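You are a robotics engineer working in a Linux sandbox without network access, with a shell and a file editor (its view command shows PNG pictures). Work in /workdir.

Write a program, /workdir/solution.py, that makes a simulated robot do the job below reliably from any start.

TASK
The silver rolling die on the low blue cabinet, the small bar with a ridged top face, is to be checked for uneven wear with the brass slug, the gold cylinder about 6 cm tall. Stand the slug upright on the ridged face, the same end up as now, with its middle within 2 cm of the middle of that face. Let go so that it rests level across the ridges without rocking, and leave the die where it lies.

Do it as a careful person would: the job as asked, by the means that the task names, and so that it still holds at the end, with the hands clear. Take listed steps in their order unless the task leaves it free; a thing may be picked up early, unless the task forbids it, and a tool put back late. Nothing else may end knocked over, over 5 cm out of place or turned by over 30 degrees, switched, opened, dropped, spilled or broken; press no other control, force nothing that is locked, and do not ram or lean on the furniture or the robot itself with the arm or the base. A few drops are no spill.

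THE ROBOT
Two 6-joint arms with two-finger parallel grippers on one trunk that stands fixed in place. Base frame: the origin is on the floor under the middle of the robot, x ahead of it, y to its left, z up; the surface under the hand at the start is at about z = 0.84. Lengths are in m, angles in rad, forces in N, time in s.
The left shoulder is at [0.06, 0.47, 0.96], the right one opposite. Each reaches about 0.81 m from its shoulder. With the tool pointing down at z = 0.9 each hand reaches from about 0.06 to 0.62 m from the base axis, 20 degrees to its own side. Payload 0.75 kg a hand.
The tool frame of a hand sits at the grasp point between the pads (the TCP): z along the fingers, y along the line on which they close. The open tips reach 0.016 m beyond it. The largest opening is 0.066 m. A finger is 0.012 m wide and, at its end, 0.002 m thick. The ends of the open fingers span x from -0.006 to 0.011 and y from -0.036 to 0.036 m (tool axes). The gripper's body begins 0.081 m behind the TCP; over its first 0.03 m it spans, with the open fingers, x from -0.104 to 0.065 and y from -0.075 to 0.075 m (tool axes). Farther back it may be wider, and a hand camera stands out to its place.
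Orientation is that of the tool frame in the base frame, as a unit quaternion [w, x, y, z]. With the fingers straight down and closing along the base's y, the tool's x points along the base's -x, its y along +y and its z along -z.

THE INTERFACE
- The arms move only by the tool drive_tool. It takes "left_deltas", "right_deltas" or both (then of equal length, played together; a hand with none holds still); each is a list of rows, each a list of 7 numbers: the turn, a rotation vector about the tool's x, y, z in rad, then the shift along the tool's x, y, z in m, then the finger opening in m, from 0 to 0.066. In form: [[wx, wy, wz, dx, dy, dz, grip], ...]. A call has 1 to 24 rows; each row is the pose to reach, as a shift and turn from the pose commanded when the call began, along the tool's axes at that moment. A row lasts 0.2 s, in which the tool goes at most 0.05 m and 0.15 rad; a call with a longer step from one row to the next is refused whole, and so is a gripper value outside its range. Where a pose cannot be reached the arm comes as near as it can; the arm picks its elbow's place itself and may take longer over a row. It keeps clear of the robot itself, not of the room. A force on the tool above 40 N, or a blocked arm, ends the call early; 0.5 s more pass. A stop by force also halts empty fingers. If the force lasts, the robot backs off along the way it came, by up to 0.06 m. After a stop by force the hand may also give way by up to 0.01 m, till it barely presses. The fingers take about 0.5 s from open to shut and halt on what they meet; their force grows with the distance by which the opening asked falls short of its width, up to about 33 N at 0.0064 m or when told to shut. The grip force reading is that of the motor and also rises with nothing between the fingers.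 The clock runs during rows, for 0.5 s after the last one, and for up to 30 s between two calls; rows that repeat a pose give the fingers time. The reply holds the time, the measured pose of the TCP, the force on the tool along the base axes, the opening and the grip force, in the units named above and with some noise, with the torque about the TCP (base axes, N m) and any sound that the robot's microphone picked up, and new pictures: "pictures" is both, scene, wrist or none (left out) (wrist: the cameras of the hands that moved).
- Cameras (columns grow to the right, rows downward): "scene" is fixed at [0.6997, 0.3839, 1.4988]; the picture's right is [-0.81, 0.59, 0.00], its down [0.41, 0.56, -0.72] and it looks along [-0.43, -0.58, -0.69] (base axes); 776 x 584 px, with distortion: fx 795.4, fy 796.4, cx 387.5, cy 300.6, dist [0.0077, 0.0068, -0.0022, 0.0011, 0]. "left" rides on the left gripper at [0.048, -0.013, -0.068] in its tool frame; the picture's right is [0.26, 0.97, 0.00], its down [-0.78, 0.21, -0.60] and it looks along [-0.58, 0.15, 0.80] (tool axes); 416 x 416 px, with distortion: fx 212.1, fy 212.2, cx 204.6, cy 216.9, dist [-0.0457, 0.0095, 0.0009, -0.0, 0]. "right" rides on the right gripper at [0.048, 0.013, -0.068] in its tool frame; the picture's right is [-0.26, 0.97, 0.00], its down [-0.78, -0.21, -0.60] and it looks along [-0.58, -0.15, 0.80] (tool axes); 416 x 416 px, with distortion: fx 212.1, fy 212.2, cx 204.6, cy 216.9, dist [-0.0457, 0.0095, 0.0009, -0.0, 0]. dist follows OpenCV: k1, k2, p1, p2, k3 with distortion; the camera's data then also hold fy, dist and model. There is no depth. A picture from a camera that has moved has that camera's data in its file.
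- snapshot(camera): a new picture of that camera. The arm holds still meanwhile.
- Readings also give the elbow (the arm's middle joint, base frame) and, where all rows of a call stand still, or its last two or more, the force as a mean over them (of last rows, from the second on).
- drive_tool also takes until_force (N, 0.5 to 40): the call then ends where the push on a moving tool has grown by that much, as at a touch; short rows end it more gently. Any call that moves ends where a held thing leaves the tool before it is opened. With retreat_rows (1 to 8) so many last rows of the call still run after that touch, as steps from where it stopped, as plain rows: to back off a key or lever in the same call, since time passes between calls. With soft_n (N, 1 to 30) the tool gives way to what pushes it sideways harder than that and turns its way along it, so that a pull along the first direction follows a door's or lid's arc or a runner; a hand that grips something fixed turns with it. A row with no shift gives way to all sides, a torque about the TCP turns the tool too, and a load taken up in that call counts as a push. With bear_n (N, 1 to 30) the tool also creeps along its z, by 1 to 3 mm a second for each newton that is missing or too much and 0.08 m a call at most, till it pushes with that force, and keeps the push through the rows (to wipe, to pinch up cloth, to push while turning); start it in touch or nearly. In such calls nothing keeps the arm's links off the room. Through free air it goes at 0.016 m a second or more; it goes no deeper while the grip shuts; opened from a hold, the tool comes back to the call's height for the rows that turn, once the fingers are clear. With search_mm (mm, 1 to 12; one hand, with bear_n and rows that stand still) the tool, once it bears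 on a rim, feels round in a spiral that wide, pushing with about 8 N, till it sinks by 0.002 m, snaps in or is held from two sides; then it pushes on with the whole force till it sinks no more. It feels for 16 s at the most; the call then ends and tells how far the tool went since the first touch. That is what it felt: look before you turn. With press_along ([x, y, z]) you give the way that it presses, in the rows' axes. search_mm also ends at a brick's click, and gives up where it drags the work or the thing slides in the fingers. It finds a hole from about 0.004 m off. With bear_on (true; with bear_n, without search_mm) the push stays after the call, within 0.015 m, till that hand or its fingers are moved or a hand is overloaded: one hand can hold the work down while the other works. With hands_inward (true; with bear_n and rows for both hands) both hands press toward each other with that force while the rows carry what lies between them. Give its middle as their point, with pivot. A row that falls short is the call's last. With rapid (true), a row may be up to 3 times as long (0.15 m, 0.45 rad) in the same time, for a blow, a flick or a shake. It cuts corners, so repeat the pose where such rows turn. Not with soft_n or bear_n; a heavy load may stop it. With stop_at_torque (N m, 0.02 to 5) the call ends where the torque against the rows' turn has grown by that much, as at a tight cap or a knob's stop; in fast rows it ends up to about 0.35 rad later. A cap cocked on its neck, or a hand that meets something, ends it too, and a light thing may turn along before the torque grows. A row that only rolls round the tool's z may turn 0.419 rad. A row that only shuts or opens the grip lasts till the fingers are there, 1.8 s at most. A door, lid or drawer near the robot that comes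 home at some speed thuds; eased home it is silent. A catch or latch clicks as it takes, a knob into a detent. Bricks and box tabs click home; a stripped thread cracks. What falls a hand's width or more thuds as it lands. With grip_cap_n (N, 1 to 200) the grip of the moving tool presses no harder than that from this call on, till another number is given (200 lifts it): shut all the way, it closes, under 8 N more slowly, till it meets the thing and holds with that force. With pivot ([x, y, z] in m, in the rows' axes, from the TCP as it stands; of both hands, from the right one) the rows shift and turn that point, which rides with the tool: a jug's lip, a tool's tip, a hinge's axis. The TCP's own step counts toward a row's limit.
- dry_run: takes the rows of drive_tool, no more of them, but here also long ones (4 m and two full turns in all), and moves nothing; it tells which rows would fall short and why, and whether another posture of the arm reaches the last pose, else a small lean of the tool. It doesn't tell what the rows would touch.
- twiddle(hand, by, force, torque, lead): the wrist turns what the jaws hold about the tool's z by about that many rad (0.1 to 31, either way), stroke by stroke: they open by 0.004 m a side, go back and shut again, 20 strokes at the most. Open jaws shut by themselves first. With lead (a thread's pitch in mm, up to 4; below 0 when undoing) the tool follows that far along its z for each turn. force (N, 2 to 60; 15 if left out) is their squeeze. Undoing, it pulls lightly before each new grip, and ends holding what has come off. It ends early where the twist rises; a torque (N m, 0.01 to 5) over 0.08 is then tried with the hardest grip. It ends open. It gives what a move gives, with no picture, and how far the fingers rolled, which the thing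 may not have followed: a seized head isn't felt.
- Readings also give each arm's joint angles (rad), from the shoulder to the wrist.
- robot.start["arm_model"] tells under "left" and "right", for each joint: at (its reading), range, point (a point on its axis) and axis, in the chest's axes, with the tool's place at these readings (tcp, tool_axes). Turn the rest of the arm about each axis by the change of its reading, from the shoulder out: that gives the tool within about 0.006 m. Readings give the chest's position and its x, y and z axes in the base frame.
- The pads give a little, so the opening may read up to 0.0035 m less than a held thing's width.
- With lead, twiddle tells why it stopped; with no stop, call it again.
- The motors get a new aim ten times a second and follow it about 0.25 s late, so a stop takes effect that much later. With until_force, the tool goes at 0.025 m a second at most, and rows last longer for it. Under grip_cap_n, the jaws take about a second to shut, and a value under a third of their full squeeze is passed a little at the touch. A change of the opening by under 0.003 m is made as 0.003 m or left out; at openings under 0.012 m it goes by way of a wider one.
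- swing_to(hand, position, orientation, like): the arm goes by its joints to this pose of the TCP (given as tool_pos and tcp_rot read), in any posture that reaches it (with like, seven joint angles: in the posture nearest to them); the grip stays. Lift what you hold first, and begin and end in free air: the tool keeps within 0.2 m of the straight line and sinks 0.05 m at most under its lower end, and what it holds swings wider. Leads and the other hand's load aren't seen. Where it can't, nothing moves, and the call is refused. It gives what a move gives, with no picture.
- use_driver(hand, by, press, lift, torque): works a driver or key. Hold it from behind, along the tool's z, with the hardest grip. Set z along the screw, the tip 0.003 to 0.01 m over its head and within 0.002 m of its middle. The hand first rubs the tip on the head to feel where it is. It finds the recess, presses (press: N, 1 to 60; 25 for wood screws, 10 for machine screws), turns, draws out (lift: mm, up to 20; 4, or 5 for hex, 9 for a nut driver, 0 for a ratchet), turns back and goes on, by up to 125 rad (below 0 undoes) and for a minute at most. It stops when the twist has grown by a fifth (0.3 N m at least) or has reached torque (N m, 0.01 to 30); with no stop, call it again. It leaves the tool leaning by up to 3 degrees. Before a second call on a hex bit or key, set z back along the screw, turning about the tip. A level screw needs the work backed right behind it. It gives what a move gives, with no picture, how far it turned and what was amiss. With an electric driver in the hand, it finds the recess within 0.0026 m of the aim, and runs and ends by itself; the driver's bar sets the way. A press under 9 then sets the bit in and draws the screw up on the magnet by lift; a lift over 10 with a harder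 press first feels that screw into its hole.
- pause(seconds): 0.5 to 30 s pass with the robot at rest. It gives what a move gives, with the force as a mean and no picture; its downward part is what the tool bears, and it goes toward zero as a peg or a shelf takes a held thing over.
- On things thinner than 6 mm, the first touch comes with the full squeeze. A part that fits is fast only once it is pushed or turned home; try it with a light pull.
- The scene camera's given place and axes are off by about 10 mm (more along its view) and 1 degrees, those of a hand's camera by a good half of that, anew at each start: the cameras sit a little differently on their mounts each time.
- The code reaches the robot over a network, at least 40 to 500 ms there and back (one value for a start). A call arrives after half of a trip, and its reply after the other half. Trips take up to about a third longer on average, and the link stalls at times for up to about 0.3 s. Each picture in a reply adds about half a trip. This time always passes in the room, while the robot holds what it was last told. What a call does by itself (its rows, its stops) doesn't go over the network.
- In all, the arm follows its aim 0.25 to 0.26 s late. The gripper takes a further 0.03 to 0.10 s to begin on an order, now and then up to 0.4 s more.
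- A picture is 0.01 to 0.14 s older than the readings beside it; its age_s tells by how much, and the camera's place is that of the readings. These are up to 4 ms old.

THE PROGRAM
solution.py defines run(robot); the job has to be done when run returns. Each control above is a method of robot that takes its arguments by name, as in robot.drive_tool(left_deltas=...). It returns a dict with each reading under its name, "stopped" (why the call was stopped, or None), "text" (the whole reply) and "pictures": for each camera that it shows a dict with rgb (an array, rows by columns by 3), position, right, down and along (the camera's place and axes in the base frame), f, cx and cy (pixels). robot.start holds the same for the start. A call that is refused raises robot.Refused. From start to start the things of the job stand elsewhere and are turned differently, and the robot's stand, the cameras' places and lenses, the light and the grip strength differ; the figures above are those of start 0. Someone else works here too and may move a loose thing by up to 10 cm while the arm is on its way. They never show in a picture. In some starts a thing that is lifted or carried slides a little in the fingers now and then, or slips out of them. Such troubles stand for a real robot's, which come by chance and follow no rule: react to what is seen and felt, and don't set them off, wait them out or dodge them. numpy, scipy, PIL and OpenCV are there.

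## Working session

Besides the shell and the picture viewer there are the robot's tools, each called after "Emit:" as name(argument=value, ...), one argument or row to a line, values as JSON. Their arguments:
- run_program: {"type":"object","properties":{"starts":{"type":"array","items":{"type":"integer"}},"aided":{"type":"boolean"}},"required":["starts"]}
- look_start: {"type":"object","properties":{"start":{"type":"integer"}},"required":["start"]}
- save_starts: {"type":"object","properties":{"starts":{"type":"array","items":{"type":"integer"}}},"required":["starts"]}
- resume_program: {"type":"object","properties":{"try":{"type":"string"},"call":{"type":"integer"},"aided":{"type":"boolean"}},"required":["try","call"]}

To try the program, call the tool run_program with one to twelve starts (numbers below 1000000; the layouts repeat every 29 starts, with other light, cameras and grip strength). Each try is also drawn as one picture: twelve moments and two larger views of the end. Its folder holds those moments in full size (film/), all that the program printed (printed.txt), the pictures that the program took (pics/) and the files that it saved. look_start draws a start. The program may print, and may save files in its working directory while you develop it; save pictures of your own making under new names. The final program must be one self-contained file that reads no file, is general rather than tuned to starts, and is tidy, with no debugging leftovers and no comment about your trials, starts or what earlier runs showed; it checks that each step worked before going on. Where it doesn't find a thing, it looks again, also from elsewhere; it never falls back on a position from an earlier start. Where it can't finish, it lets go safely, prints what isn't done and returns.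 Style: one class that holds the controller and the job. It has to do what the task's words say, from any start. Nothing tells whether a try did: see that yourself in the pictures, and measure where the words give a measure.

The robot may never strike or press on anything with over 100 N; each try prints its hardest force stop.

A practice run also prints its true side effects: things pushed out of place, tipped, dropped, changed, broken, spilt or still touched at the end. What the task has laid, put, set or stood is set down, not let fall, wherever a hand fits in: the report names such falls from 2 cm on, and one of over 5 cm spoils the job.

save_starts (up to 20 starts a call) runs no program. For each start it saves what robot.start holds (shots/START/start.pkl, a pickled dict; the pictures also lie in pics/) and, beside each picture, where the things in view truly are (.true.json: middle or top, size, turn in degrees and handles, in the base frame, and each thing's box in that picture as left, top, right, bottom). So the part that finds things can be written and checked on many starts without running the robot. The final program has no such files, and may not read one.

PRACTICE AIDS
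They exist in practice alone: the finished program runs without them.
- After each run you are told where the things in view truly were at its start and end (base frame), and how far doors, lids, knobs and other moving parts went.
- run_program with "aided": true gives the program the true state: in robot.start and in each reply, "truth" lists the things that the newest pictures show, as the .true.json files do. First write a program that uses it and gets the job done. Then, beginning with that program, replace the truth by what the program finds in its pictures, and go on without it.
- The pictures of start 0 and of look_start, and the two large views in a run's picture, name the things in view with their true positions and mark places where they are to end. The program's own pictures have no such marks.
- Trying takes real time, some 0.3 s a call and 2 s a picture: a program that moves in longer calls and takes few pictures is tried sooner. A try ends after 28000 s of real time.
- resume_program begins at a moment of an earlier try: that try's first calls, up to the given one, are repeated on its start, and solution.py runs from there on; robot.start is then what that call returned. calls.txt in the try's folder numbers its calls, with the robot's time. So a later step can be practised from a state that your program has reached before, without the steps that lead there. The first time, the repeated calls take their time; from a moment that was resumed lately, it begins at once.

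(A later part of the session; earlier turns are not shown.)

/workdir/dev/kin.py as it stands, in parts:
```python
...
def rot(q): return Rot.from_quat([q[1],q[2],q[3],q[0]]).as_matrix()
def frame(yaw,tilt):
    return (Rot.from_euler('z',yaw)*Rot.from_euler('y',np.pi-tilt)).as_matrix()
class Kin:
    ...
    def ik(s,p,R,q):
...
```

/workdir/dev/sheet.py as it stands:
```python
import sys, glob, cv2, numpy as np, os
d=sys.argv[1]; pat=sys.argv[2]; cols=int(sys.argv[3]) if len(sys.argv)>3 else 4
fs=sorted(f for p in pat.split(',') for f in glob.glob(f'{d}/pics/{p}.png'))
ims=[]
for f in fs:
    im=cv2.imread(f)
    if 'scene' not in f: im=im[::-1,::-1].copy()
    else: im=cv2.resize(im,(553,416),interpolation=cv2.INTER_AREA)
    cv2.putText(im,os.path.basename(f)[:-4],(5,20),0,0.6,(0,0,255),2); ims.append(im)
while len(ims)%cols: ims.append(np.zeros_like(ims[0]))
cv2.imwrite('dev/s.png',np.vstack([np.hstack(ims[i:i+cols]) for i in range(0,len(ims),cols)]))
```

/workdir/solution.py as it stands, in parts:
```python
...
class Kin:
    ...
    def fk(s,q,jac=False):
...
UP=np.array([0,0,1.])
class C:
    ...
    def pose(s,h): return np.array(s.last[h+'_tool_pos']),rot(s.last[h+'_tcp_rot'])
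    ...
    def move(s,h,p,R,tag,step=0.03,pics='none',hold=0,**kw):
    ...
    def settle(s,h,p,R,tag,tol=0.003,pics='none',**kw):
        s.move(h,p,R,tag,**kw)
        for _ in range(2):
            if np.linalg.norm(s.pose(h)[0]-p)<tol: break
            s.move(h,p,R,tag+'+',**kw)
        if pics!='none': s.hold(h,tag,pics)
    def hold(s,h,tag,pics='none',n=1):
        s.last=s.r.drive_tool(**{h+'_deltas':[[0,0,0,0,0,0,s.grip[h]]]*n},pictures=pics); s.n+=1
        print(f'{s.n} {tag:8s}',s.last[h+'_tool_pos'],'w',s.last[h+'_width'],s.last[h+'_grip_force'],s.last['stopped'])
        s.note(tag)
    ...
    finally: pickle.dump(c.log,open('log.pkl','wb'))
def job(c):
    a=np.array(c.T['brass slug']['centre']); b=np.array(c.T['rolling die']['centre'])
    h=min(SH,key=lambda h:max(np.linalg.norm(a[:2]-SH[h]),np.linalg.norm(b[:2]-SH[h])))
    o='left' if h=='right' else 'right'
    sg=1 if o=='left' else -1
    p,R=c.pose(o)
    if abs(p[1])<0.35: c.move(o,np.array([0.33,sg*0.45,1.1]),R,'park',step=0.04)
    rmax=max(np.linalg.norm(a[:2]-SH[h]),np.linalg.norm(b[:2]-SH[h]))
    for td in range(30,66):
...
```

Emit:
run_program(
  starts=[1,2,3,4,5,14],
  aided=true,
)

```text
start 1: the program crashed; ended at 19 s after 13 calls; force stops 2, the hardest at 40 N; side effects: slug is still touched; picture: runs/005_start1/film.png
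truly, at the start (base frame, m): brass slug middle [0.608, -0.041, 0.87], turned 145.0 degrees; rolling die middle [0.354, -0.061, 0.851], turned -68.0 degrees; steel plate middle [0.326, -0.225, 0.847], turned -86.0 degrees; steel plate middle [0.487, -0.223, 0.847], turned -84.0 degrees; M10 screw blank middle [0.385, -0.427, 0.868], turned -90.0 degrees; M10 screw blank middle [0.46, -0.427, 0.868], turned -90.0 degrees; parts bin middle [0.46, -0.455, 0.877], turned -90.0 degrees; M10 screw blank middle [0.385, -0.483, 0.868], turned -90.0 degrees; M10 screw blank middle [0.46, -0.483, 0.868], turned -90.0 degrees; roller cabinet dies drawer middle [0.468, -0.303, 0.69], slid to 0.0 (shut 0.0, open 0.36)
truly, at the end (base frame, m): brass slug middle [0.595, -0.044, 0.876], turned 144.0 degrees; rolling die middle [0.354, -0.061, 0.851], turned -68.0 degrees; steel plate middle [0.487, -0.223, 0.847], turned -84.0 degrees; steel plate middle [0.326, -0.225, 0.847], turned -86.0 degrees; roller cabinet dies drawer middle [0.468, -0.303, 0.69], slid to 0.0 (shut 0.0, open 0.36)
truly, parts that move: roller cabinet dies drawer slides from 0 (shut) to 360 (open) mm: 0 at the start, 0 to 0 on the way, 0 at the end
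w 0.0288 32.9 None
      slug [0.602, -0.039, 0.898] 2 [0.867, 0.928]
12 before   err [274.   55.3 -38.5] deg [ -2.4   2.1 -15.8] F [-27.6, -22.1, -6.1] w 0.0288 stopped in row 3 (right hand): the force on the tool passed its limit at 40 N (the readings are from after the stop); the commanded pose is now the measured one mid [ 281. -994. 1396. -586.] q [0.67 0.   0.94]
time_s: 18.8
left_tool_pos: [0.3295, 0.4515, 1.1003]
left_tcp_rot: [-0.004, -0.003, 1.0, -0.005]
left_contact_force: [-2.3, -0.3, -2.1]
left_ft_torque: [0.07, -0.3, 0.06]
left_width: 0.066
left_grip_force: 0.1
left_joint angles: [0.061, -0.281, 0.0, 1.733, 0.01, 1.698, 0.066]
left_elbow: [0.0341, 0.472, 1.265]
right_tool_pos: [0.5988, -0.0463, 0.8885]
right_tcp_rot: [0.259, -0.317, 0.908, 0.089]
right_contact_force: [-27.6, -22.1, -6.1]
right_ft_torque: [0.33, -0.24, 0.06]
right_width: 0.0288
right_grip_force: 33.2
right_joint angles: [0.667, 0.97, 0.0, 0.674, 0.002, 0.942, -0.009]
right_elbow: [0.2811, -0.2959, 1.08]
right joints allow a turn about the tool's z of: [2.967, -2.967]
chest position: [0.0002, -0.0, 0.9598]
chest axes: [[1.0, 0.0, -0.0001], [0.0, 1.0, 0.0], [0.0001, 0.0, 1.0]]
stops so far: 2, the hardest at 40 N
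stopped in row 3 (right hand): the force on the tool passed its limit at 40 N (the readings are from after the stop); the commanded pose is now the measured one
Traceback (most recent call last):
  File "solution.py", line 90, in run
    try: job(c)
         ~~~^^^
  File "solution.py", line 116, in job
    c.settle(h,t+0.023*UP-0.05*ub,Rb,'before',pics='both',step=0.02,tol=0.005)
    ~~~~~~~~^^^^^^^^^^^^^^^^^^^^^^^^^^^^^^^^^^^^^^^^^^^^^^^^^^^^^^^^^^^^^^^^^^
  File "solution.py", line 82, in settle
    s.move(h,p,R,tag+'+',**kw)
    ~~~~~~^^^^^^^^^^^^^^^^^^^^
  File "solution.py", line 69, in move
    s.last=s.r.drive_tool(**{h+'_deltas':[[*map(float,r),s.grip[h]] for r in rows]},pictures=pics,**kw); s.n+=1
           ~~~~~~~~~~~~~~^^^^^^^^^^^^^^^^^^^^^^^^^^^^^^^^^^^^^^^^^^^^^^^^^^^^^^^^^^^^^^^^^^^^^^^^^^^^^^
Refused: row 1 steps farther than a row can; nothing moved

start 2: the program ran to its end; ended at 39 s after 20 calls; force stops 0; side effects: none; picture: runs/005_start2/film.png
truly, at the start (base frame, m): brass slug middle [0.544, -0.181, 0.87], turned -136.0 degrees; rolling die middle [0.51, -0.089, 0.851], turned -39.0 degrees; steel plate middle [0.471, -0.225, 0.847], turned -86.0 degrees; M10 screw blank middle [0.385, -0.427, 0.868], turned -90.0 degrees; parts bin middle [0.46, -0.455, 0.877], turned -90.0 degrees; M10 screw blank middle [0.385, -0.483, 0.868], turned -90.0 degrees; M10 screw blank middle [0.535, -0.427, 0.868], turned -90.0 degrees; M10 screw blank middle [0.46, -0.483, 0.868], turned -90.0 degrees; steel plate middle [0.632, -0.223, 0.847], turned -84.0 degrees; roller cabinet dies drawer middle [0.468, -0.303, 0.69], slid to 0.0 (shut 0.0, open 0.36)
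truly, at the end (base frame, m): brass slug middle [0.512, -0.091, 0.892], turned -130.0 degrees; rolling die middle [0.51, -0.089, 0.851], turned -39.0 degrees; steel plate middle [0.471, -0.225, 0.847], turned -86.0 degrees; steel plate middle [0.632, -0.223, 0.847], turned -84.0 degrees; M10 screw blank middle [0.385, -0.427, 0.868], turned -90.0 degrees; parts bin middle [0.46, -0.455, 0.877], turned -90.0 degrees; roller cabinet dies drawer middle [0.468, -0.303, 0.69], slid to 0.0 (shut 0.0, open 0.36)
truly, parts that move: roller cabinet dies drawer slides from 0 (shut) to 360 (open) mm: 0 at the start, 0 to 0 on the way, 0 at the end; roller cabinet keys drawer slides from 0 (shut) to 360 (open) mm: 0 at the start, 0 to 0 on the way, 0 at the end
.066 None mid [ 4. -4. -5. -1.] q [1.84 0.01 0.71]
      slug [0.544, -0.181, 0.87] 0 [0.84, 0.9]
3 near     err [-1.   1.6  0.1] deg [-0.1  0.1  0.4] F [-11.6, -7.2, 1.1] w 0.066 None mid [ 4. -5. -2. -6.] q [1.69 0.   0.61]
4 near     [0.5097, -0.1993, 0.9216] w 0.066 0.1 None
      slug [0.544, -0.181, 0.87] 0 [0.84, 0.9]
5 at       err [ 0.9  1.7 -1.3] deg [ 0.  -0.2  0.1] F [-14.0, -7.4, 2.4] w 0.066 None mid [  2. -11.   2.  -2.] q [ 1.54 -0.    0.56]
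6 at       [0.5454, -0.1791, 0.8808] w 0.066 0.0 None
      slug [0.544, -0.181, 0.87] 0 [0.84, 0.9]
7 shut     [0.5469, -0.1796, 0.8814] w 0.0292 26.3 None
      slug [0.541, -0.176, 0.87] 0 [0.84, 0.9]
8 lift     err [ -2.1  -1.2 -10.4] deg [-0.7  1.   0. ] F [1.1, 0.3, -12.6] w 0.0288 None mid [  2. -26.  -4.  -3.] q [ 1.49 -0.    0.69]
9 lift+    err [-0.5  0.4  0.4] deg [0.  0.2 0.2] F [6.5, 3.6, -10.0] w 0.0288 None mid [  2. -25.  -2.  -3.] q [1.48 0.01 0.69]
10 lift     [0.5441, -0.1804, 0.9282] w 0.0288 25.7 None
      slug [0.538, -0.178, 0.917] 1 [0.887, 0.947]
11 before   err [-1.1  0.9  0.4] deg [-0.1  0.1 -0.2] F [16.3, 12.9, -6.2] w 0.0288 None mid [ -2. -25.  -0.  -8.] q [ 1.6  -0.01  0.65]
12 before   [0.4704, -0.1204, 0.9275] w 0.0288 26.3 None
      slug [0.465, -0.119, 0.916] 1 [0.886, 0.947]
13 over     err [ 0.6 -1.3  3.2] deg [ 0.2 -0.2 -0. ] F [-16.2, -12.5, -5.2] w 0.0288 None mid [ -2. -18.  -2.  -8.] q [1.36 0.   0.73]
14 over+    err [ 0.3 -0.3  0.5] deg [-0.   0.1 -0.2] F [-13.6, -12.2, -2.7] w 0.0288 None mid [ -2. -19.   1.  -8.] q [1.35 0.   0.73]
15 over     [0.5104, -0.0891, 0.9196] w 0.0288 26.5 None
      slug [0.505, -0.087, 0.908] 1 [0.878, 0.939]
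16 low      err [ 2.1 -2.  -0.3] deg [ 0.3 -0.1 -0.3] F [2.0, 2.4, 3.8] w 0.0288 None mid [  4. -18.   1.  -0.] q [1.36 0.01 0.7 ]
      slug [0.511, -0.091, 0.896] 1 [0.866, 0.926]
17 touch    err [ 2.1 -1.1  8. ] deg [ 0.3 -0.8  0.1] F [4.6, 1.4, 11.8] w 0.0288 None mid [ 7. -5.  2. -0.] q [1.37 0.   0.67]
      slug [0.511, -0.09, 0.892] 1 [0.862, 0.923]
18 open     [0.5145, -0.0906, 0.8972] w 0.0656 0.0 None
      slug [0.512, -0.091, 0.892] 0 [0.862, 0.922]
19 back     err [-1.9 -0.5 -6.1] deg [-0.5  0.6 -0.2] F [14.2, 11.4, -3.4] w 0.0656 None mid [  5. -12.  -4.  -1.] q [ 1.57 -0.    0.7 ]
      slug [0.512, -0.091, 0.892] 0 [0.862, 0.922]
20 away     err [-1.7  0.2  2.4] deg [ 0.2 -0.1  0.4] F [10.9, 9.8, 0.8] w 0.0656 None mid [ 4. -6. -5. -4.] q [1.67 0.01 0.89]
      slug [0.512, -0.091, 0.892] 0 [0.862, 0.922]

start 3: the program crashed; ended at 29 s after 22 calls; force stops 3, the hardest at 40 N; side effects: none; picture: runs/005_start3/film.png
truly, at the start (base frame, m): brass slug middle [0.634, -0.057, 0.87], turned 7.0 degrees; rolling die middle [0.602, 0.056, 0.851], turned 42.0 degrees; steel plate middle [0.549, -0.175, 0.847], turned -86.0 degrees; M10 screw blank middle [0.385, -0.377, 0.868], turned -90.0 degrees; M10 screw blank middle [0.46, -0.377, 0.868], turned -90.0 degrees; parts bin middle [0.46, -0.405, 0.877], turned -90.0 degrees; M10 screw blank middle [0.385, -0.433, 0.868], turned -90.0 degrees; M10 screw blank middle [0.535, -0.377, 0.868], turned -90.0 degrees; M10 screw blank middle [0.46, -0.433, 0.868], turned -90.0 degrees; roller cabinet dies drawer middle [0.468, -0.252, 0.69], slid to 0.0 (shut 0.0, open 0.36); M10 screw blank middle [0.535, -0.433, 0.868], turned -90.0 degrees; steel plate middle [0.71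, -0.173, 0.847], turned -84.0 degrees
truly, at the end (base frame, m): brass slug middle [0.602, 0.059, 0.892], turned 16.0 degrees; rolling die middle [0.602, 0.056, 0.851], turned 42.0 degrees; steel plate middle [0.549, -0.175, 0.847], turned -86.0 degrees; steel plate middle [0.71, -0.173, 0.847], turned -84.0 degrees; roller cabinet dies drawer middle [0.468, -0.252, 0.69], slid to 0.0 (shut 0.0, open 0.36); M10 screw blank middle [0.535, -0.377, 0.868], turned -90.0 degrees
truly, parts that move: roller cabinet dies drawer slides from 0 (shut) to 360 (open) mm: 0 at the start, 0 to 0 on the way, 0 at the end; roller cabinet keys drawer slides from 0 (shut) to 360 (open) mm: 0 at the start, 0 to 0 on the way, 0 at the end
] q [0.54 0.01 0.5 ]
      slug [0.604, 0.058, 0.892] 2 [0.862, 0.923]
20 open     [0.6058, 0.0609, 0.906] w 0.066 0.0 None
      slug [0.602, 0.059, 0.892] 0 [0.862, 0.922]
21 back     err [ 30.   29.2 -40.9] deg [ 0.2 -0.3  0.1] F [-26.8, -25.3, -0.3] w 0.066 stopped in row 3 (right hand): the force on the tool passed its limit at 40 N (the readings are from after the stop); the commanded pose is now the measured one mid [   1. -259.  339.  -91.] q [ 0.68 -0.01  0.43]
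time_s: 28.6
left_tool_pos: [0.3276, 0.4527, 1.0959]
left_tcp_rot: [-0.006, -0.003, 1.0, -0.002]
left_contact_force: [-0.3, 0.4, -0.8]
left_ft_torque: [-0.09, -0.13, -0.01]
left_width: 0.066
left_grip_force: 0.1
left_joint angles: [0.061, -0.288, 0.0, 1.754, 0.005, 1.686, 0.066]
left_elbow: [0.0319, 0.4721, 1.2652]
right_tool_pos: [0.5999, 0.0553, 0.9151]
right_tcp_rot: [0.446, -0.33, 0.812, 0.18]
right_contact_force: [-26.8, -25.3, -0.3]
right_ft_torque: [0.22, -0.31, 0.0]
right_width: 0.066
right_grip_force: 0.1
right_joint angles: [0.773, 1.028, 0.0, 0.682, -0.009, 0.428, 0.007]
right_elbow: [0.2659, -0.269, 1.0639]
right joints allow a turn about the tool's z of: [2.967, -2.967]
chest position: [0.0, 0.0, 0.96]
chest axes: [[1.0, 0.0, 0.0], [0.0, 1.0, 0.0], [0.0, 0.0, 1.0]]
stops so far: 3, the hardest at 40 N
stopped in row 3 (right hand): the force on the tool passed its limit at 40 N (the readings are from after the stop); the commanded pose is now the measured one
      slug [0.602, 0.059, 0.892] 0 [0.862, 0.922]
Traceback (most recent call last):
  File "solution.py", line 90, in run
    try: job(c)
         ~~~^^^
  File "solution.py", line 127, in job
    c.move(h,p-0.12*ub+0.14*UP,R,'away',pics='both',hold=1)
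    ~~~~~~^^^^^^^^^^^^^^^^^^^^^^^^^^^^^^^^^^^^^^^^^^^^^^^^^
  File "solution.py", line 69, in move
    s.last=s.r.drive_tool(**{h+'_deltas':[[*map(float,r),s.grip[h]] for r in rows]},pictures=pics,**kw); s.n+=1
           ~~~~~~~~~~~~~~^^^^^^^^^^^^^^^^^^^^^^^^^^^^^^^^^^^^^^^^^^^^^^^^^^^^^^^^^^^^^^^^^^^^^^^^^^^^^^
Refused: row 1 steps farther than a row can; nothing moved

start 4: the program crashed; ended at 22 s after 12 calls; force stops 2, the hardest at 40 N; side effects: slug is still touched; picture: runs/005_start4/film.png
truly, at the start (base frame, m): brass slug middle [0.644, 0.06, 0.87], turned -7.0 degrees; rolling die middle [0.537, -0.034, 0.851], turned 60.0 degrees; steel plate middle [0.505, -0.225, 0.847], turned -86.0 degrees; M10 screw blank middle [0.335, -0.427, 0.868], turned -90.0 degrees; parts bin middle [0.41, -0.455, 0.877], turned -90.0 degrees; M10 screw blank middle [0.335, -0.483, 0.868], turned -90.0 degrees
truly, at the end (base frame, m): brass slug middle [0.645, 0.072, 0.886], turned -6.0 degrees; rolling die middle [0.537, -0.034, 0.851], turned 60.0 degrees; M10 screw blank middle [0.335, -0.427, 0.868], turned -90.0 degrees; M10 screw blank middle [0.335, -0.483, 0.868], turned -90.0 degrees; parts bin middle [0.41, -0.455, 0.877], turned -90.0 degrees; M10 screw blank middle [0.41, -0.427, 0.868], turned -90.0 degrees; M10 screw blank middle [0.41, -0.483, 0.868], turned -90.0 degrees; M10 screw blank middle [0.485, -0.427, 0.868], turned -90.0 degrees; M10 screw blank middle [0.485, -0.483, 0.868], turned -90.0 degrees; steel plate middle [0.666, -0.223, 0.847], turned -84.0 degrees; steel plate middle [0.505, -0.225, 0.847], turned -86.0 degrees
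truly, parts that move: roller cabinet dies drawer slides from 0 (shut) to 360 (open) mm: 0 at the start, 0 to 0 on the way, 0 at the end
  err [ -2.5   2.5 -29.7] deg [ 1.8  1.8 -0. ] F [13.2, -9.1, 1.5] w 0.029 stopped in row 3 (left hand): the force on the tool passed its limit at 40 N (the readings are from after the stop); the commanded pose is now the measured one mid [  -0. -125.  -20.    1.] q [ 0.6  -0.01  0.85]
time_s: 19.8
left_tool_pos: [0.6415, 0.0625, 0.8973]
left_tcp_rot: [0.315, 0.286, 0.9, -0.096]
left_contact_force: [13.2, -9.1, 1.5]
left_ft_torque: [0.19, 0.29, 0.07]
left_width: 0.029
left_grip_force: 22.4
left_joint angles: [0.613, 1.014, 0.0, 0.604, -0.007, 0.852, 0.0]
left_elbow: [0.2942, 0.3052, 1.0679]
right_tool_pos: [0.3315, -0.451, 1.0996]
right_tcp_rot: [-0.008, 0.0, 1.0, 0.005]
right_contact_force: [-1.5, -0.8, -1.8]
right_ft_torque: [0.0, -0.23, -0.02]
right_width: 0.066
right_grip_force: 0.0
right_joint angles: [0.063, -0.271, 0.0, 1.728, 0.012, 1.7, 0.063]
right_elbow: [0.037, -0.4709, 1.2651]
left joints allow a turn about the tool's z of: [2.967, -2.967]
chest position: [0.0001, -0.0001, 0.96]
chest axes: [[1.0, 0.0, -0.0001], [0.0, 1.0, 0.0], [0.0001, 0.0, 1.0]]
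stops so far: 2, the hardest at 40 N
stopped in row 3 (left hand): the force on the tool passed its limit at 40 N (the readings are from after the stop); the commanded pose is now the measured one
11 lift     [0.6417, 0.0624, 0.897] w 0.029 22.8 None
      slug [0.645, 0.072, 0.886] 5 [0.854, 0.917]
Traceback (most recent call last):
  File "solution.py", line 90, in run
    try: job(c)
         ~~~^^^
  File "solution.py", line 116, in job
    c.settle(h,t+0.023*UP-0.05*ub,Rb,'before',pics='both',step=0.02,tol=0.005)
    ~~~~~~~~^^^^^^^^^^^^^^^^^^^^^^^^^^^^^^^^^^^^^^^^^^^^^^^^^^^^^^^^^^^^^^^^^^
  File "solution.py", line 79, in settle
    s.move(h,p,R,tag,**kw)
    ~~~~~~^^^^^^^^^^^^^^^^
  File "solution.py", line 69, in move
    s.last=s.r.drive_tool(**{h+'_deltas':[[*map(float,r),s.grip[h]] for r in rows]},pictures=pics,**kw); s.n+=1
           ~~~~~~~~~~~~~~^^^^^^^^^^^^^^^^^^^^^^^^^^^^^^^^^^^^^^^^^^^^^^^^^^^^^^^^^^^^^^^^^^^^^^^^^^^^^^
Refused: row 1 steps farther than a row can; nothing moved

start 5: the program crashed; ended at 17 s after 13 calls; force stops 2, the hardest at 40 N; side effects: slug is still touched; picture: runs/005_start5/film.png
truly, at the start (base frame, m): brass slug middle [0.695, -0.132, 0.87], turned -125.0 degrees; rolling die middle [0.474, -0.034, 0.851], turned -175.0 degrees; steel plate middle [0.508, -0.225, 0.847], turned -86.0 degrees; M10 screw blank middle [0.385, -0.427, 0.868], turned -90.0 degrees; M10 screw blank middle [0.46, -0.427, 0.868], turned -90.0 degrees; parts bin middle [0.46, -0.455, 0.877], turned -90.0 degrees; M10 screw blank middle [0.385, -0.483, 0.868], turned -90.0 degrees; M10 screw blank middle [0.46, -0.483, 0.868], turned -90.0 degrees; steel plate middle [0.669, -0.223, 0.847], turned -84.0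 degrees; roller cabinet dies drawer middle [0.468, -0.303, 0.69], slid to 0.0 (shut 0.0, open 0.36)
truly, at the end (base frame, m): brass slug middle [0.684, -0.137, 0.877], turned -124.0 degrees; rolling die middle [0.474, -0.034, 0.851], turned -175.0 degrees; steel plate middle [0.669, -0.223, 0.847], turned -84.0 degrees; steel plate middle [0.508, -0.225, 0.847], turned -86.0 degrees; M10 screw blank middle [0.46, -0.427, 0.868], turned -90.0 degrees; parts bin middle [0.46, -0.455, 0.877], turned -90.0 degrees; M10 screw blank middle [0.385, -0.427, 0.868], turned -90.0 degrees
truly, parts that move: roller cabinet dies drawer slides from 0 (shut) to 360 (open) mm: 0 at the start, 0 to 0 on the way, 0 at the end
 w 0.029 24.7 None
      slug [0.693, -0.136, 0.905] 2 [0.874, 0.936]
12 before   err [246.8 -63.  -33.4] deg [ -2.1   2.5 -17.8] F [-35.0, -18.4, -4.6] w 0.029 stopped in row 3 (right hand): the force on the tool passed its limit at 40 N (the readings are from after the stop); the commanded pose is now the measured one mid [ 323. -731. 1119. -537.] q [0.66 0.   0.79]
time_s: 16.5
left_tool_pos: [0.3325, 0.4524, 1.1012]
left_tcp_rot: [-0.002, -0.004, 1.0, -0.003]
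left_contact_force: [-2.0, 1.2, -1.4]
left_ft_torque: [-0.1, -0.24, -0.04]
left_width: 0.0659
left_grip_force: 0.0
left_joint angles: [0.061, -0.274, 0.0, 1.724, 0.005, 1.696, 0.068]
left_elbow: [0.036, 0.471, 1.2651]
right_tool_pos: [0.6864, -0.1333, 0.8936]
right_tcp_rot: [0.33, -0.233, 0.911, 0.083]
right_contact_force: [-35.0, -18.4, -4.6]
right_ft_torque: [0.28, -0.33, -0.03]
right_width: 0.029
right_grip_force: 25.0
right_joint angles: [0.492, 1.0, 0.0, 0.656, 0.003, 0.792, -0.01]
right_elbow: [0.311, -0.3351, 1.0721]
right joints allow a turn about the tool's z of: [2.967, -2.967]
chest position: [-0.0, 0.0001, 0.9599]
chest axes: [[1.0, 0.0, -0.0001], [0.0, 1.0, 0.0], [0.0001, 0.0, 1.0]]
stops so far: 2, the hardest at 40 N
stopped in row 3 (right hand): the force on the tool passed its limit at 40 N (the readings are from after the stop); the commanded pose is now the measured one
Traceback (most recent call last):
  File "solution.py", line 90, in run
    try: job(c)
         ~~~^^^
  File "solution.py", line 116, in job
    c.settle(h,t+0.023*UP-0.05*ub,Rb,'before',pics='both',step=0.02,tol=0.005)
    ~~~~~~~~^^^^^^^^^^^^^^^^^^^^^^^^^^^^^^^^^^^^^^^^^^^^^^^^^^^^^^^^^^^^^^^^^^
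  File "solution.py", line 82, in settle
    s.move(h,p,R,tag+'+',**kw)
    ~~~~~~^^^^^^^^^^^^^^^^^^^^
  File "solution.py", line 69, in move
    s.last=s.r.drive_tool(**{h+'_deltas':[[*map(float,r),s.grip[h]] for r in rows]},pictures=pics,**kw); s.n+=1
           ~~~~~~~~~~~~~~^^^^^^^^^^^^^^^^^^^^^^^^^^^^^^^^^^^^^^^^^^^^^^^^^^^^^^^^^^^^^^^^^^^^^^^^^^^^^^
Refused: row 1 steps farther than a row can; nothing moved

start 14: the program ran to its end; ended at 34 s after 18 calls; force stops 0; side effects: none; picture: runs/005_start14/film.png
truly, at the start (base frame, m): brass slug middle [0.42, -0.208, 0.87], turned -150.0 degrees; rolling die middle [0.332, -0.19, 0.851], turned 80.0 degrees; M10 screw blank middle [0.385, -0.477, 0.868], turned -90.0 degrees; steel plate middle [0.413, -0.31, 0.847], turned -86.0 degrees; M10 screw blank middle [0.385, -0.533, 0.868], turned -90.0 degrees; M10 screw blank middle [0.46, -0.477, 0.868], turned -90.0 degrees; parts bin middle [0.46, -0.505, 0.877], turned -90.0 degrees; M10 screw blank middle [0.46, -0.533, 0.868], turned -90.0 degrees; M10 screw blank middle [0.535, -0.477, 0.868], turned -90.0 degrees; M10 screw blank middle [0.535, -0.533, 0.868], turned -90.0 degrees; steel plate middle [0.574, -0.309, 0.847], turned -84.0 degrees
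truly, at the end (base frame, m): brass slug middle [0.334, -0.187, 0.892], turned -139.0 degrees; rolling die middle [0.332, -0.19, 0.851], turned 80.0 degrees; steel plate middle [0.413, -0.31, 0.847], turned -86.0 degrees; M10 screw blank middle [0.385, -0.477, 0.868], turned -90.0 degrees; M10 screw blank middle [0.385, -0.533, 0.868], turned -90.0 degrees; M10 screw blank middle [0.46, -0.477, 0.868], turned -90.0 degrees; parts bin middle [0.46, -0.505, 0.877], turned -90.0 degrees; steel plate middle [0.574, -0.309, 0.847], turned -84.0 degrees; M10 screw blank middle [0.46, -0.533, 0.868], turned -90.0 degrees; M10 screw blank middle [0.535, -0.477, 0.868], turned -90.0 degrees; roller cabinet dies drawer middle [0.468, -0.352, 0.69], slid to 0.0 (shut 0.0, open 0.36); M10 screw blank middle [0.535, -0.533, 0.868], turned -90.0 degrees
truly, parts that move: roller cabinet dies drawer slides from 0 (shut) to 360 (open) mm: 0 at the start, 0 to 0 on the way, 0 at the end
      slug [0.42, -0.208, 0.87] 0 [0.84, 0.9]
right tilt 30
1 high     err [ 0.2  0.  -1.9] deg [-0.5  0.4 -0.2] F [0.4, -0.7, 7.5] w 0.0659 None mid [-3. -8.  4. -6.] q [ 2.25 -0.01  0.68]
      slug [0.42, -0.208, 0.87] 0 [0.84, 0.9]
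2 near     err [ 0.7 -1.6  0.6] deg [-0.  -0.1  0.1] F [-9.1, -7.7, -0.2] w 0.0659 None mid [-3. -5.  2. -5.] q [2.17 0.01 0.46]
3 near     [0.3895, -0.2328, 0.9228] w 0.0659 0.0 None
      slug [0.42, -0.208, 0.87] 0 [0.84, 0.9]
4 at       err [-0.6 -0.6 -1.5] deg [ 0.1  0.2 -0.2] F [-8.0, -7.6, 2.1] w 0.0659 None mid [-2. -6. -2. -2.] q [2.08 0.01 0.36]
5 at       [0.4205, -0.2077, 0.8801] w 0.0659 0.0 None
      slug [0.42, -0.208, 0.87] 0 [0.84, 0.9]
6 shut     [0.4206, -0.2071, 0.8802] w 0.0293 21.9 None
      slug [0.422, -0.21, 0.87] 1 [0.84, 0.9]
7 lift     err [-1.9 -0.6 -7.3] deg [-0.6  0.9  0.1] F [0.0, 1.8, -12.9] w 0.0293 None mid [ -2. -20.  -4.  -5.] q [2.01 0.   0.52]
8 lift+    err [0.4 0.3 1.3] deg [ 0.2 -0.1  0.2] F [0.6, 2.4, -11.8] w 0.0293 None mid [ -2. -18.  -3.  -5.] q [2.01 0.01 0.51]
9 lift     [0.421, -0.2073, 0.929] w 0.0293 21.7 None
      slug [0.422, -0.21, 0.919] 1 [0.889, 0.949]
10 before   err [0.7 0.1 2.1] deg [ 0.1 -0.4 -0. ] F [10.6, 9.0, -4.5] w 0.0293 None mid [ -3. -13.  -1.  -5.] q [ 2.38 -0.01  0.46]
11 before   [0.2973, -0.226, 0.9289] w 0.0293 22.3 None
      slug [0.298, -0.227, 0.919] 1 [0.888, 0.949]
12 over     err [ 1.9 -0.3  1. ] deg [ 0.3 -0.3 -0.4] F [-7.8, -9.7, -4.4] w 0.0293 None mid [ -3. -13.  -1.  -5.] q [ 2.23 -0.01  0.44]
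13 over     [0.3344, -0.1898, 0.9196] w 0.0293 21.7 None
      slug [0.335, -0.192, 0.91] 1 [0.879, 0.94]
14 low      err [-0.8 -0.4 -0.9] deg [0.1 0.2 0.2] F [2.3, 0.0, 3.8] w 0.0293 None mid [ -0. -12.  -5.  -3.] q [2.25 0.01 0.4 ]
      slug [0.332, -0.19, 0.896] 1 [0.865, 0.926]
15 touch    err [1.8 2.6 7.4] deg [ 0.7 -1.   0.2] F [-0.9, 0.1, 13.7] w 0.0293 None mid [-0.  1.  1. -2.] q [ 2.25 -0.02  0.35]
      slug [0.334, -0.188, 0.892] 0 [0.862, 0.922]
16 open     [0.3332, -0.1849, 0.902] w 0.0659 0.1 None
      slug [0.334, -0.187, 0.892] 0 [0.862, 0.922]
17 back     err [-2.1 -0.4 -4. ] deg [-0.3  0.7 -0.3] F [8.5, 9.3, -2.6] w 0.0659 None mid [-0. -5. -3. -4.] q [ 2.34 -0.02  0.53]
      slug [0.334, -0.187, 0.892] 0 [0.862, 0.922]
18 away     err [-1.   0.5  2.7] deg [ 0.1 -0.1  0.3] F [2.4, 1.6, -9.0] w 0.0659 None mid [ -1.  -2.   3. -11.] q [ 2.28 -0.01  0.95]
      slug [0.334, -0.187, 0.892] 0 [0.862, 0.922]
```

```bash
cd /workdir; for s in 1 3 4 5; do echo == $s; grep -E '^[0-9]+ .*err|tilt' runs/005_start$s/printed.txt | sed -E 's/stopped in (row [0-9]+).*measured one/STOP \1/; s/ deg \[[^]]*\]//; s/ w [0-9.]+//' | cut -c1-150; done
```

```text
== 1
1 park     err [-0.7  0.  -3.3] F [-0.4, 0.1, -7.7] None mid [14. -2. -9.  3.] q [1.74 0.01 1.7 ]
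right tilt 35
2 high     err [ 0.3  0.4 -5.9] F [-16.4, -11.5, -2.6] None mid [ -1. -14.  10. -12.] q [ 1.29 -0.    0.78]
3 near     err [-0.7 -0.8 -3.3] F [-21.8, -15.8, -2.6] None mid [ -1. -17.   6. -12.] q [ 1.02 -0.    0.78]
5 at       err [ 1.2 -0.3 -1.9] F [-27.7, -20.2, -1.5] None mid [ -1. -23.  11. -10.] q [ 0.68 -0.    0.86]
8 lift     err [ -2.1  -2.  -26. ] F [8.7, 6.1, -15.4] None mid [ -0. -54.  -1.  -8.] q [0.57 0.   1.  ]
9 lift+    err [ -1.   -0.7 -18.8] F [24.5, 17.8, -17.9] None mid [  0. -87.  13. -20.] q [0.54 0.   1.01]
10 lift+    err [ -1.8  -1.1 -18.8] F [-17.6, -14.4, -5.8] STOP row 2 mid [   0. -116.   20.  -32.] q [ 0.55 -0.    1.01]
12 before   err [274.   55.3 -38.5] F [-27.6, -22.1, -6.1] STOP row 3 mid [ 281. -994. 1396. -586.] q [0.67 0.   0.94]
== 3
1 park     err [-1.7 -0.1 -4.4] F [11.7, -0.8, 7.6] None mid [ 11.   0. -17.   8.] q [1.75 0.01 1.69]
right tilt 56
2 high     err [ 0.9 -0.5 -6.4] F [-13.2, -10.0, 1.3] None mid [  4. -11.   0.  -2.] q [1.6  0.04 0.18]
3 near     err [-1.   0.8 -2.1] F [-16.6, -12.7, 1.9] None mid [  4. -14.   1.  -2.] q [1.35 0.01 0.16]
5 at       err [-3.   0.9 -1.4] F [-21.3, -14.4, 2.7] None mid [  1. -11.  -4. -10.] q [1.12 0.01 0.2 ]
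6 at+      err [ 0.6  1.4 -0.2] F [-19.6, -13.7, 4.0] None mid [ -1. -15.  -1.  -2.] q [ 1.11 -0.03  0.18]
9 lift     err [  1.2  -4.2 -13.2] F [-0.7, -0.9, -12.7] None mid [ -1. -32.  -1.  -9.] q [ 1.08 -0.03  0.3 ]
10 lift+    err [-0.1 -0.1  0. ] F [2.4, 2.8, -11.4] None mid [ -0. -32.  -1. -12.] q [1.08 0.01 0.29]
12 before   err [-0.8  0.7  1.7] F [-19.4, -17.9, -4.6] None mid [ -3. -28.  -4.  -9.] q [ 1.1  -0.01  0.28]
14 over     err [ 1.8 -2.2  2.4] F [9.8, 8.9, 0.8] STOP row 4 mid [ -3. -20. -16.   1.] q [ 0.6  -0.01  0.5 ]
15 over+    err [ 1.2 -0.7  5.5] F [-26.8, -26.6, -5.3] None mid [  1. -19.  -0. -15.] q [0.58 0.01 0.53]
16 over+    err [0.3 0.5 2.7] F [1.8, 0.3, 1.5] None mid [  1. -11. -13.   3.] q [0.61 0.   0.5 ]
18 low      err [-0.8 -1.2  2.7] F [0.8, 1.6, -2.4] STOP row 3 mid [  1.   4. -36.  11.] q [ 0.58 -0.    0.51]
19 touch    err [1.5 1.8 7.5] F [-26.1, -25.4, 2.0] None mid [  1.  -1. -13.  -4.] q [0.54 0.01 0.5 ]
21 back     err [ 30.   29.2 -40.9] F [-26.8, -25.3, -0.3] STOP row 3 mid [   1. -259.  339.  -91.] q [ 0.68 -0.01  0.43]
== 4
1 park     err [ 0.3  0.5 -2.7] F [-7.7, -0.7, -8.7] None mid [11.  0. -1.  0.] q [1.74 0.01 1.7 ]
left tilt 41
2 high     err [ 0.3 -0.5 -7.5] F [-17.8, 11.9, -2.0] None mid [ -0. -15.   5.  -6.] q [1.32 0.   0.64]
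3 near     err [-1.3  1.6 -1.8] F [-22.8, 14.4, -2.5] None mid [ -0. -12.  -1. -10.] q [1.04 0.01 0.64]
5 at       err [ 0.2 -1.2 -1.8] F [-28.6, 20.6, -0.6] None mid [ -0. -18.   3.  -7.] q [ 0.69 -0.    0.73]
8 lift     err [ -0.6   2.2 -25.5] F [27.1, -19.5, -11.4] None mid [ -0. -59.  14. -18.] q [0.58 0.   0.87]
9 lift+    err [ -1.8   1.7 -29.9] F [19.5, -14.3, 3.8] STOP row 2 mid [ -0. -92.  -4.  -4.] q [ 0.61 -0.01  0.84]
10 lift+    err [ -2.5   2.5 -29.7] F [13.2, -9.1, 1.5] STOP row 3 mid [  -0. -125.  -20.    1.] q [ 0.6  -0.01  0.85]
== 5
1 park     err [ 2.4  0.7 -2.4] F [2.0, -0.1, -8.8] None mid [ 15. -10.   0.   4.] q [1.73 0.01 1.69]
right tilt 43
2 high     err [-0.5 -0.9 -7.8] F [-18.7, -9.4, -1.0] None mid [  3. -10.  -4.  -2.] q [1.33 0.01 0.59]
3 near     err [-1.4  1.  -4. ] F [-22.2, -12.6, -0.1] None mid [  3. -17.   3. -14.] q [1.02 0.   0.61]
5 at       err [ 0.8 -0.3 -0.3] F [-31.5, -15.9, -0.9] None mid [  3. -17.  -1.  -6.] q [ 0.7  -0.    0.68]
8 lift     err [  0.   -0.6 -13.3] F [-5.2, -2.4, -13.7] None mid [  3. -37.   0.  -4.] q [0.59 0.   0.81]
9 lift+    err [-0.9 -1.  -8.2] F [8.9, 4.5, -12.3] None mid [  3. -52.   5. -21.] q [0.58 0.   0.83]
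10 lift+    err [-1.4 -1.  -9.8] F [14.0, 8.1, 1.2] STOP row 1 mid [  4. -69.  17. -40.] q [0.58 0.01 0.83]
12 before   err [246.8 -63.  -33.4] F [-35.0, -18.4, -4.6] STOP row 3 mid [ 323. -731. 1119. -537.] q [0.66 0.   0.79]
```

```bash
cd /workdir; cat dev/kin.py > solution.py; cat >> solution.py <<'E'
SH={'left':np.array([0.06,0.47]),'right':np.array([0.06,-0.47])}
def run(robot):
    h='right'; K=Kin(robot.start,h); st=robot.start
    pc=np.array(st[h+'_tool_pos']); Rc=rot(st[h+'_tcp_rot'])
    out=open('dry.txt','w')
    for td,z in ((35,0.93),(35,0.98),(55,0.93),(55,0.98)):
        rows=[]; yaw=0.7; u=np.array([np.cos(yaw),np.sin(yaw),0]); R=frame(yaw,np.radians(td)); els=[]
        for r in np.arange(0.66,0.80,0.01):
            p=np.r_[SH[h],z]+r*u
            rows.append([*map(float,Rot.from_matrix(Rc.T@R).as_rotvec()),*map(float,Rc.T@(p-pc)),0.066])
            els.append((round(float(r),2),round(float(K.ik(p,R,[0.7,0.5,1.2,0,0.7,0])[2]),2)))
        a=robot.dry_run(right_deltas=rows)
        print(td,z,els,file=out); print(a['text'],file=out); print(list(a.keys()),file=out)
E
```

```text
(no output)
```

Emit:
run_program(
  starts=[1],
)

```text
start 1: the program ran to its end; ended at 1 s after 4 calls; force stops 0; side effects: none; picture: runs/006_start1/film.png
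truly, at the start (base frame, m): brass slug middle [0.608, -0.041, 0.87], turned 145.0 degrees; rolling die middle [0.354, -0.061, 0.851], turned -68.0 degrees; steel plate middle [0.326, -0.225, 0.847], turned -86.0 degrees; steel plate middle [0.487, -0.223, 0.847], turned -84.0 degrees; M10 screw blank middle [0.385, -0.427, 0.868], turned -90.0 degrees; M10 screw blank middle [0.46, -0.427, 0.868], turned -90.0 degrees; parts bin middle [0.46, -0.455, 0.877], turned -90.0 degrees; M10 screw blank middle [0.385, -0.483, 0.868], turned -90.0 degrees; M10 screw blank middle [0.46, -0.483, 0.868], turned -90.0 degrees; roller cabinet dies drawer middle [0.468, -0.303, 0.69], slid to 0.0 (shut 0.0, open 0.36)
truly, at the end (base frame, m): brass slug middle [0.608, -0.041, 0.87], turned 145.0 degrees; rolling die middle [0.354, -0.061, 0.851], turned -68.0 degrees; steel plate middle [0.326, -0.225, 0.847], turned -86.0 degrees; steel plate middle [0.487, -0.223, 0.847], turned -84.0 degrees; M10 screw blank middle [0.385, -0.427, 0.868], turned -90.0 degrees; M10 screw blank middle [0.46, -0.427, 0.868], turned -90.0 degrees; parts bin middle [0.46, -0.455, 0.877], turned -90.0 degrees; M10 screw blank middle [0.385, -0.483, 0.868], turned -90.0 degrees; M10 screw blank middle [0.46, -0.483, 0.868], turned -90.0 degrees; roller cabinet dies drawer middle [0.468, -0.303, 0.69], slid to 0.0 (shut 0.0, open 0.36)
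truly, parts that move: roller cabinet dies drawer slides from 0 (shut) to 360 (open) mm: 0 at the start, 0 to 0 on the way, 0 at the end
```

```bash
cd /workdir; cat runs/006_start1/dry.txt | cut -c1-900; cd dev; python3 - <<'E'
import pickle
for s,h in ((1,'right'),(4,'left'),(5,'right'),(3,'right')):
    for n,tag,r in pickle.load(open(f'../runs/005_start{s}/log.pkl','rb')):
        if tag.startswith(('lift','shut')): print(s,tag,r[h+'_tool_pos'],r[h+'_joint angles'],r[h+'_contact_force'],r[h+'_ft_torque'], [l for l in r['text'].split('\n') if ':' not in l or 'short' in l or 'reach' in l])
E
```

```text
35 0.93 [(0.66, 0.96), (0.67, 0.87), (0.68, 0.77), (0.69, 0.64), (0.7, 0.46), (0.71, -0.08), (0.72, -0.0), (0.73, -0.0), (0.74, -0.0), (0.75, -0.0), (0.76, -0.0), (0.77, -0.0), (0.78, -0.0), (0.79, -0.0), (0.8, -0.0)]
right hand would fall short: row 6, 7, 8, 9, 10, 11, 12, 13, 14, 15 (row 6: the arm is stretched; short by 0.006 m and 0.0 rad; no clear posture reaches the last pose from here)
['stopped', 'text', 'right hand would fall short', 'pictures']
35 0.98 [(0.66, 0.83), (0.67, 0.72), (0.68, 0.58), (0.69, 0.35), (0.7, -0.0), (0.71, -0.0), (0.72, -0.0), (0.73, -0.0), (0.74, -0.0), (0.75, -0.0), (0.76, -0.0), (0.77, -0.0), (0.78, -0.0), (0.79, -0.0), (0.8, -0.0)]
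right hand would fall short: row 5, 6, 7, 8, 9, 10, 11, 12, 13, 14, 15 (row 5: the arm is stretched; short by 0.01 m and 0.0 rad; no clear posture reaches the last pose from here)
['stopped', 'text', 'right hand would fall short', 'pictures']
55 0.93 [(0.66, 1.37), (0.67, 1.31), (0.68, 1.25), (0.69, 1.19), (0.7, 1.11), (0.71, 1.04), (0.72, 0.95), (0.73, 0.86), (0.74, 0.75), (0.75, 0.62), (0.76, 0.41), (0.77, 0.03), (0.78, 0.01), (0.79, -0.0), (0.8, -0.0)]
right hand would fall short: row 12, 13, 14, 15 (row 12: joint 2 at its end (1 is at the shoulder); short by 0.009 m and 0.0 rad; no clear posture reaches the last pose from here)
['stopped', 'text', 'right hand would fall short', 'pictures']
55 0.98 [(0.66, 1.31), (0.67, 1.25), (0.68, 1.18), (0.69, 1.11), (0.7, 1.04), (0.71, 0.95), (0.72, 0.86), (0.73, 0.76), (0.74, 0.62), (0.75, 0.43), (0.76, 0.35), (0.77, -0.0), (0.78, -0.0), (0.79, 0.0), (0.8, -0.0)]
right hand would fall short: row 11, 12, 13, 14, 15 (row 11: the arm is stretched; short by 0.008 m and 0.0 rad; no clear posture reaches the last pose from here)
['stopped', 'text', 'right hand would fall short', 'pictures']
1 shut [0.61, -0.0417, 0.8809] [0.661, 0.997, 0.0, 0.667, 0.002, 0.869, -0.003] [-20.7, -15.7, 0.5] [0.14, -0.3, -0.02] []
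1 lift [0.6059, -0.043, 0.901] [0.663, 1.005, 0.0, 0.571, 0.002, 0.997, -0.007] [8.7, 6.1, -15.4] [0.31, -0.26, 0.06] []
1 lift+ [0.607, -0.0417, 0.9082] [0.663, 1.007, 0.0, 0.546, 0.002, 1.009, -0.005] [24.5, 17.8, -17.9] [0.15, -0.33, 0.0] []
1 lift+ [0.6062, -0.0421, 0.9082] [0.665, 1.005, 0.0, 0.548, 0.0, 1.014, -0.003] [-17.6, -14.4, -5.8] [0.23, -0.33, 0.02] []
1 lift [0.606, -0.0423, 0.9085] [0.665, 1.007, 0.0, 0.543, 0.0, 1.019, -0.003] [-27.4, -21.5, -7.1] [0.27, -0.31, -0.02] []
4 shut [0.6445, 0.0565, 0.881] [0.616, 1.018, 0.0, 0.674, -0.007, 0.733, 0.003] [2.9, -2.8, 3.9] [0.4, 0.23, 0.07] []
4 lift [0.6434, 0.0622, 0.9015] [0.611, 1.019, 0.0, 0.581, -0.002, 0.866, -0.003] [27.1, -19.5, -11.4] [0.04, 0.11, 0.02] []
4 lift+ [0.6422, 0.0617, 0.8971] [0.613, 1.018, 0.0, 0.602, -0.009, 0.848, 0.0] [19.5, -14.3, 3.8] [0.21, 0.38, 0.01] []
4 lift+ [0.6415, 0.0625, 0.8973] [0.613, 1.014, 0.0, 0.604, -0.007, 0.852, 0.0] [13.2, -9.1, 1.5] [0.19, 0.29, 0.07] []
4 lift [0.6417, 0.0624, 0.897] [0.613, 1.014, 0.0, 0.606, -0.009, 0.848, 0.0] [12.2, -7.9, 3.6] [0.22, 0.39, 0.03] []
5 shut [0.6965, -0.1316, 0.8818] [0.489, 1.014, 0.0, 0.693, -0.003, 0.674, -0.003] [-5.7, -3.8, 2.9] [0.07, 0.09, 0.03] []
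5 lift [0.695, -0.1326, 0.9137] [0.487, 1.007, 0.0, 0.592, 0.003, 0.812, -0.005] [-5.2, -2.4, -13.7] [0.13, -0.37, -0.03] []
5 lift+ [0.6941, -0.133, 0.9188] [0.487, 1.005, 0.0, 0.574, 0.003, 0.834, -0.005] [8.9, 4.5, -12.3] [0.23, -0.27, 0.03] []
5 lift+ [0.6936, -0.133, 0.9172] [0.487, 1.005, 0.0, 0.578, 0.007, 0.834, -0.005] [14.0, 8.1, 1.2] [-0.16, 0.14, 0.02] []
5 lift [0.6937, -0.1335, 0.917] [0.487, 1.005, 0.0, 0.578, 0.003, 0.834, -0.005] [-3.0, -2.0, -1.5] [0.11, -0.12, -0.03] []
3 shut [0.6353, -0.0545, 0.8831] [0.625, 0.862, 0.0, 1.108, 0.01, 0.182, -0.012] [-11.2, -6.8, 3.1] [-0.3, 0.28, 0.02] []
3 lift [0.6352, -0.0612, 0.9138] [0.62, 0.81, 0.0, 1.082, -0.024, 0.298, 0.024] [-0.7, -0.9, -12.7] [0.26, -0.29, -0.04] []
3 lift+ [0.6339, -0.0571, 0.927] [0.623, 0.792, 0.0, 1.082, 0.012, 0.293, -0.014] [2.4, 2.8, -11.4] [-0.29, 0.35, -0.02] []
3 lift [0.6342, -0.0566, 0.9281] [0.623, 0.791, 0.0, 1.08, 0.017, 0.293, -0.014] [2.9, 3.2, -10.2] [-0.31, 0.35, 0.02] []
```

```bash
cd /workdir; cp runs/005_start2/solution.py dev/aided1.py; python3 - <<'E'
s=open('dev/aided1.py').read()
i=s.index('def job(c):')
s=s[:i]+'''
import sys
def job(c):
    sys.stdout=open('out.txt','w',buffering=1)
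    a=np.array(c.T['brass slug']['centre']); h='right'; K=c.K[h]
    y=np.arctan2(*(a[:2]-SH[h])[::-1]); u=np.array([np.cos(y),np.sin(y),0])
    g=np.array([a[0],a[1],0.885])
    R=frame(y,np.radians(55))
    c.move(h,g-0.10*u+0.10*UP,R,'high',hold=1)
    c.move(h,g-0.04*u+0.04*UP,R,'near',step=0.015)
    c.settle(h,g,R,'at',step=0.008)
    c.grip[h]=0.0
    c.hold(h,'shut','wrist',3)
    def stairs(dq,n):
        for k in range(n):
            q=c.q(h); qc=K.ik(*c.cmd[h],q)+np.array([0,dq,0,0,0,0]); P,Q=K.fk(qc); pc,Rc=c.cmd[h]
            row=[*map(float,Rot.from_matrix(Rc.T@Q).as_rotvec()),*map(float,Rc.T@(P-pc)),0.0]
            c.last=c.r.drive_tool(right_deltas=[row,row]); c.n+=1; c.cmd[h]=(P,Q)
            q=c.q(h); F=np.array(c.last[h+'_contact_force']); p,_,J=K.fk(q,True)
            print('  e',np.round((qc-q)*1e3)[[1,2,4]],'q',np.round(q[[1,2,4]],3),'z',round(p[2],4),'Fr %.1f Fz %.1f'%(F@u,F[2]),'tau',np.round(J[:3].T@F,1)[[1,2]],c.last['stopped'])
            if c.last['stopped']: c.cmd[h]=c.pose(h); return
    stairs(-0.015,9); stairs(0.015,5)
    for td in (50,45):
        R=frame(y,np.radians(td))
        c.settle(h,g+0.03*UP,R,'tilt%d'%td,step=0.008)
        stairs(-0.015,7)
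'''
open('solution.py','w').write(s)
E
```

```text
(no output)
```

Emit:
run_program(
  starts=[5,34],
  aided=true,
)

```text
start 5: the program ran to its end; ended at 36 s after 30 calls; force stops 4, the hardest at 40 N; side effects: slug is still touched; slug does not stay where it was left; picture: runs/007_start5/film.png
truly, at the start (base frame, m): brass slug middle [0.695, -0.132, 0.87], turned -125.0 degrees; rolling die middle [0.474, -0.034, 0.851], turned -175.0 degrees; steel plate middle [0.508, -0.225, 0.847], turned -86.0 degrees; M10 screw blank middle [0.385, -0.427, 0.868], turned -90.0 degrees; M10 screw blank middle [0.46, -0.427, 0.868], turned -90.0 degrees; parts bin middle [0.46, -0.455, 0.877], turned -90.0 degrees; M10 screw blank middle [0.385, -0.483, 0.868], turned -90.0 degrees; M10 screw blank middle [0.46, -0.483, 0.868], turned -90.0 degrees; steel plate middle [0.669, -0.223, 0.847], turned -84.0 degrees; roller cabinet dies drawer middle [0.468, -0.303, 0.69], slid to 0.0 (shut 0.0, open 0.36)
truly, at the end (base frame, m): brass slug middle [0.696, -0.131, 0.912], turned -125.0 degrees; rolling die middle [0.474, -0.034, 0.851], turned -175.0 degrees; steel plate middle [0.669, -0.223, 0.847], turned -84.0 degrees; steel plate middle [0.508, -0.225, 0.847], turned -86.0 degrees; M10 screw blank middle [0.46, -0.427, 0.868], turned -90.0 degrees; parts bin middle [0.46, -0.455, 0.877], turned -90.0 degrees; M10 screw blank middle [0.385, -0.427, 0.868], turned -90.0 degrees
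truly, parts that move: roller cabinet dies drawer slides from 0 (shut) to 360 (open) mm: 0 at the start, 0 to 0 on the way, 0 at the end
      slug [0.695, -0.132, 0.87] 0 [0.84, 0.9]

start 34: the program ran to its end; ended at 39 s after 31 calls; force stops 6, the hardest at 40 N; side effects: slug is still touched; picture: runs/007_start34/film.png
truly, at the start (base frame, m): brass slug middle [0.695, -0.132, 0.87], turned -125.0 degrees; rolling die middle [0.474, -0.034, 0.851], turned -175.0 degrees; steel plate middle [0.508, -0.225, 0.847], turned -86.0 degrees; M10 screw blank middle [0.385, -0.427, 0.868], turned -90.0 degrees; M10 screw blank middle [0.46, -0.427, 0.868], turned -90.0 degrees; parts bin middle [0.46, -0.455, 0.877], turned -90.0 degrees; M10 screw blank middle [0.385, -0.483, 0.868], turned -90.0 degrees; M10 screw blank middle [0.46, -0.483, 0.868], turned -90.0 degrees; steel plate middle [0.669, -0.223, 0.847], turned -84.0 degrees; M10 screw blank middle [0.535, -0.483, 0.868], turned -90.0 degrees; roller cabinet dies drawer middle [0.468, -0.303, 0.69], slid to 0.0 (shut 0.0, open 0.36)
truly, at the end (base frame, m): brass slug middle [0.691, -0.137, 0.893], turned -124.0 degrees; rolling die middle [0.474, -0.034, 0.851], turned -175.0 degrees; steel plate middle [0.669, -0.223, 0.847], turned -84.0 degrees; steel plate middle [0.508, -0.225, 0.847], turned -86.0 degrees; roller cabinet dies drawer middle [0.468, -0.303, 0.69], slid to 0.0 (shut 0.0, open 0.36); M10 screw blank middle [0.535, -0.483, 0.868], turned -90.0 degrees; parts bin middle [0.46, -0.455, 0.877], turned -90.0 degrees
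truly, parts that move: roller cabinet dies drawer slides from 0 (shut) to 360 (open) mm: 0 at the start, 0 to 0 on the way, 0 at the end
      slug [0.695, -0.132, 0.87] 0 [0.84, 0.9]
```

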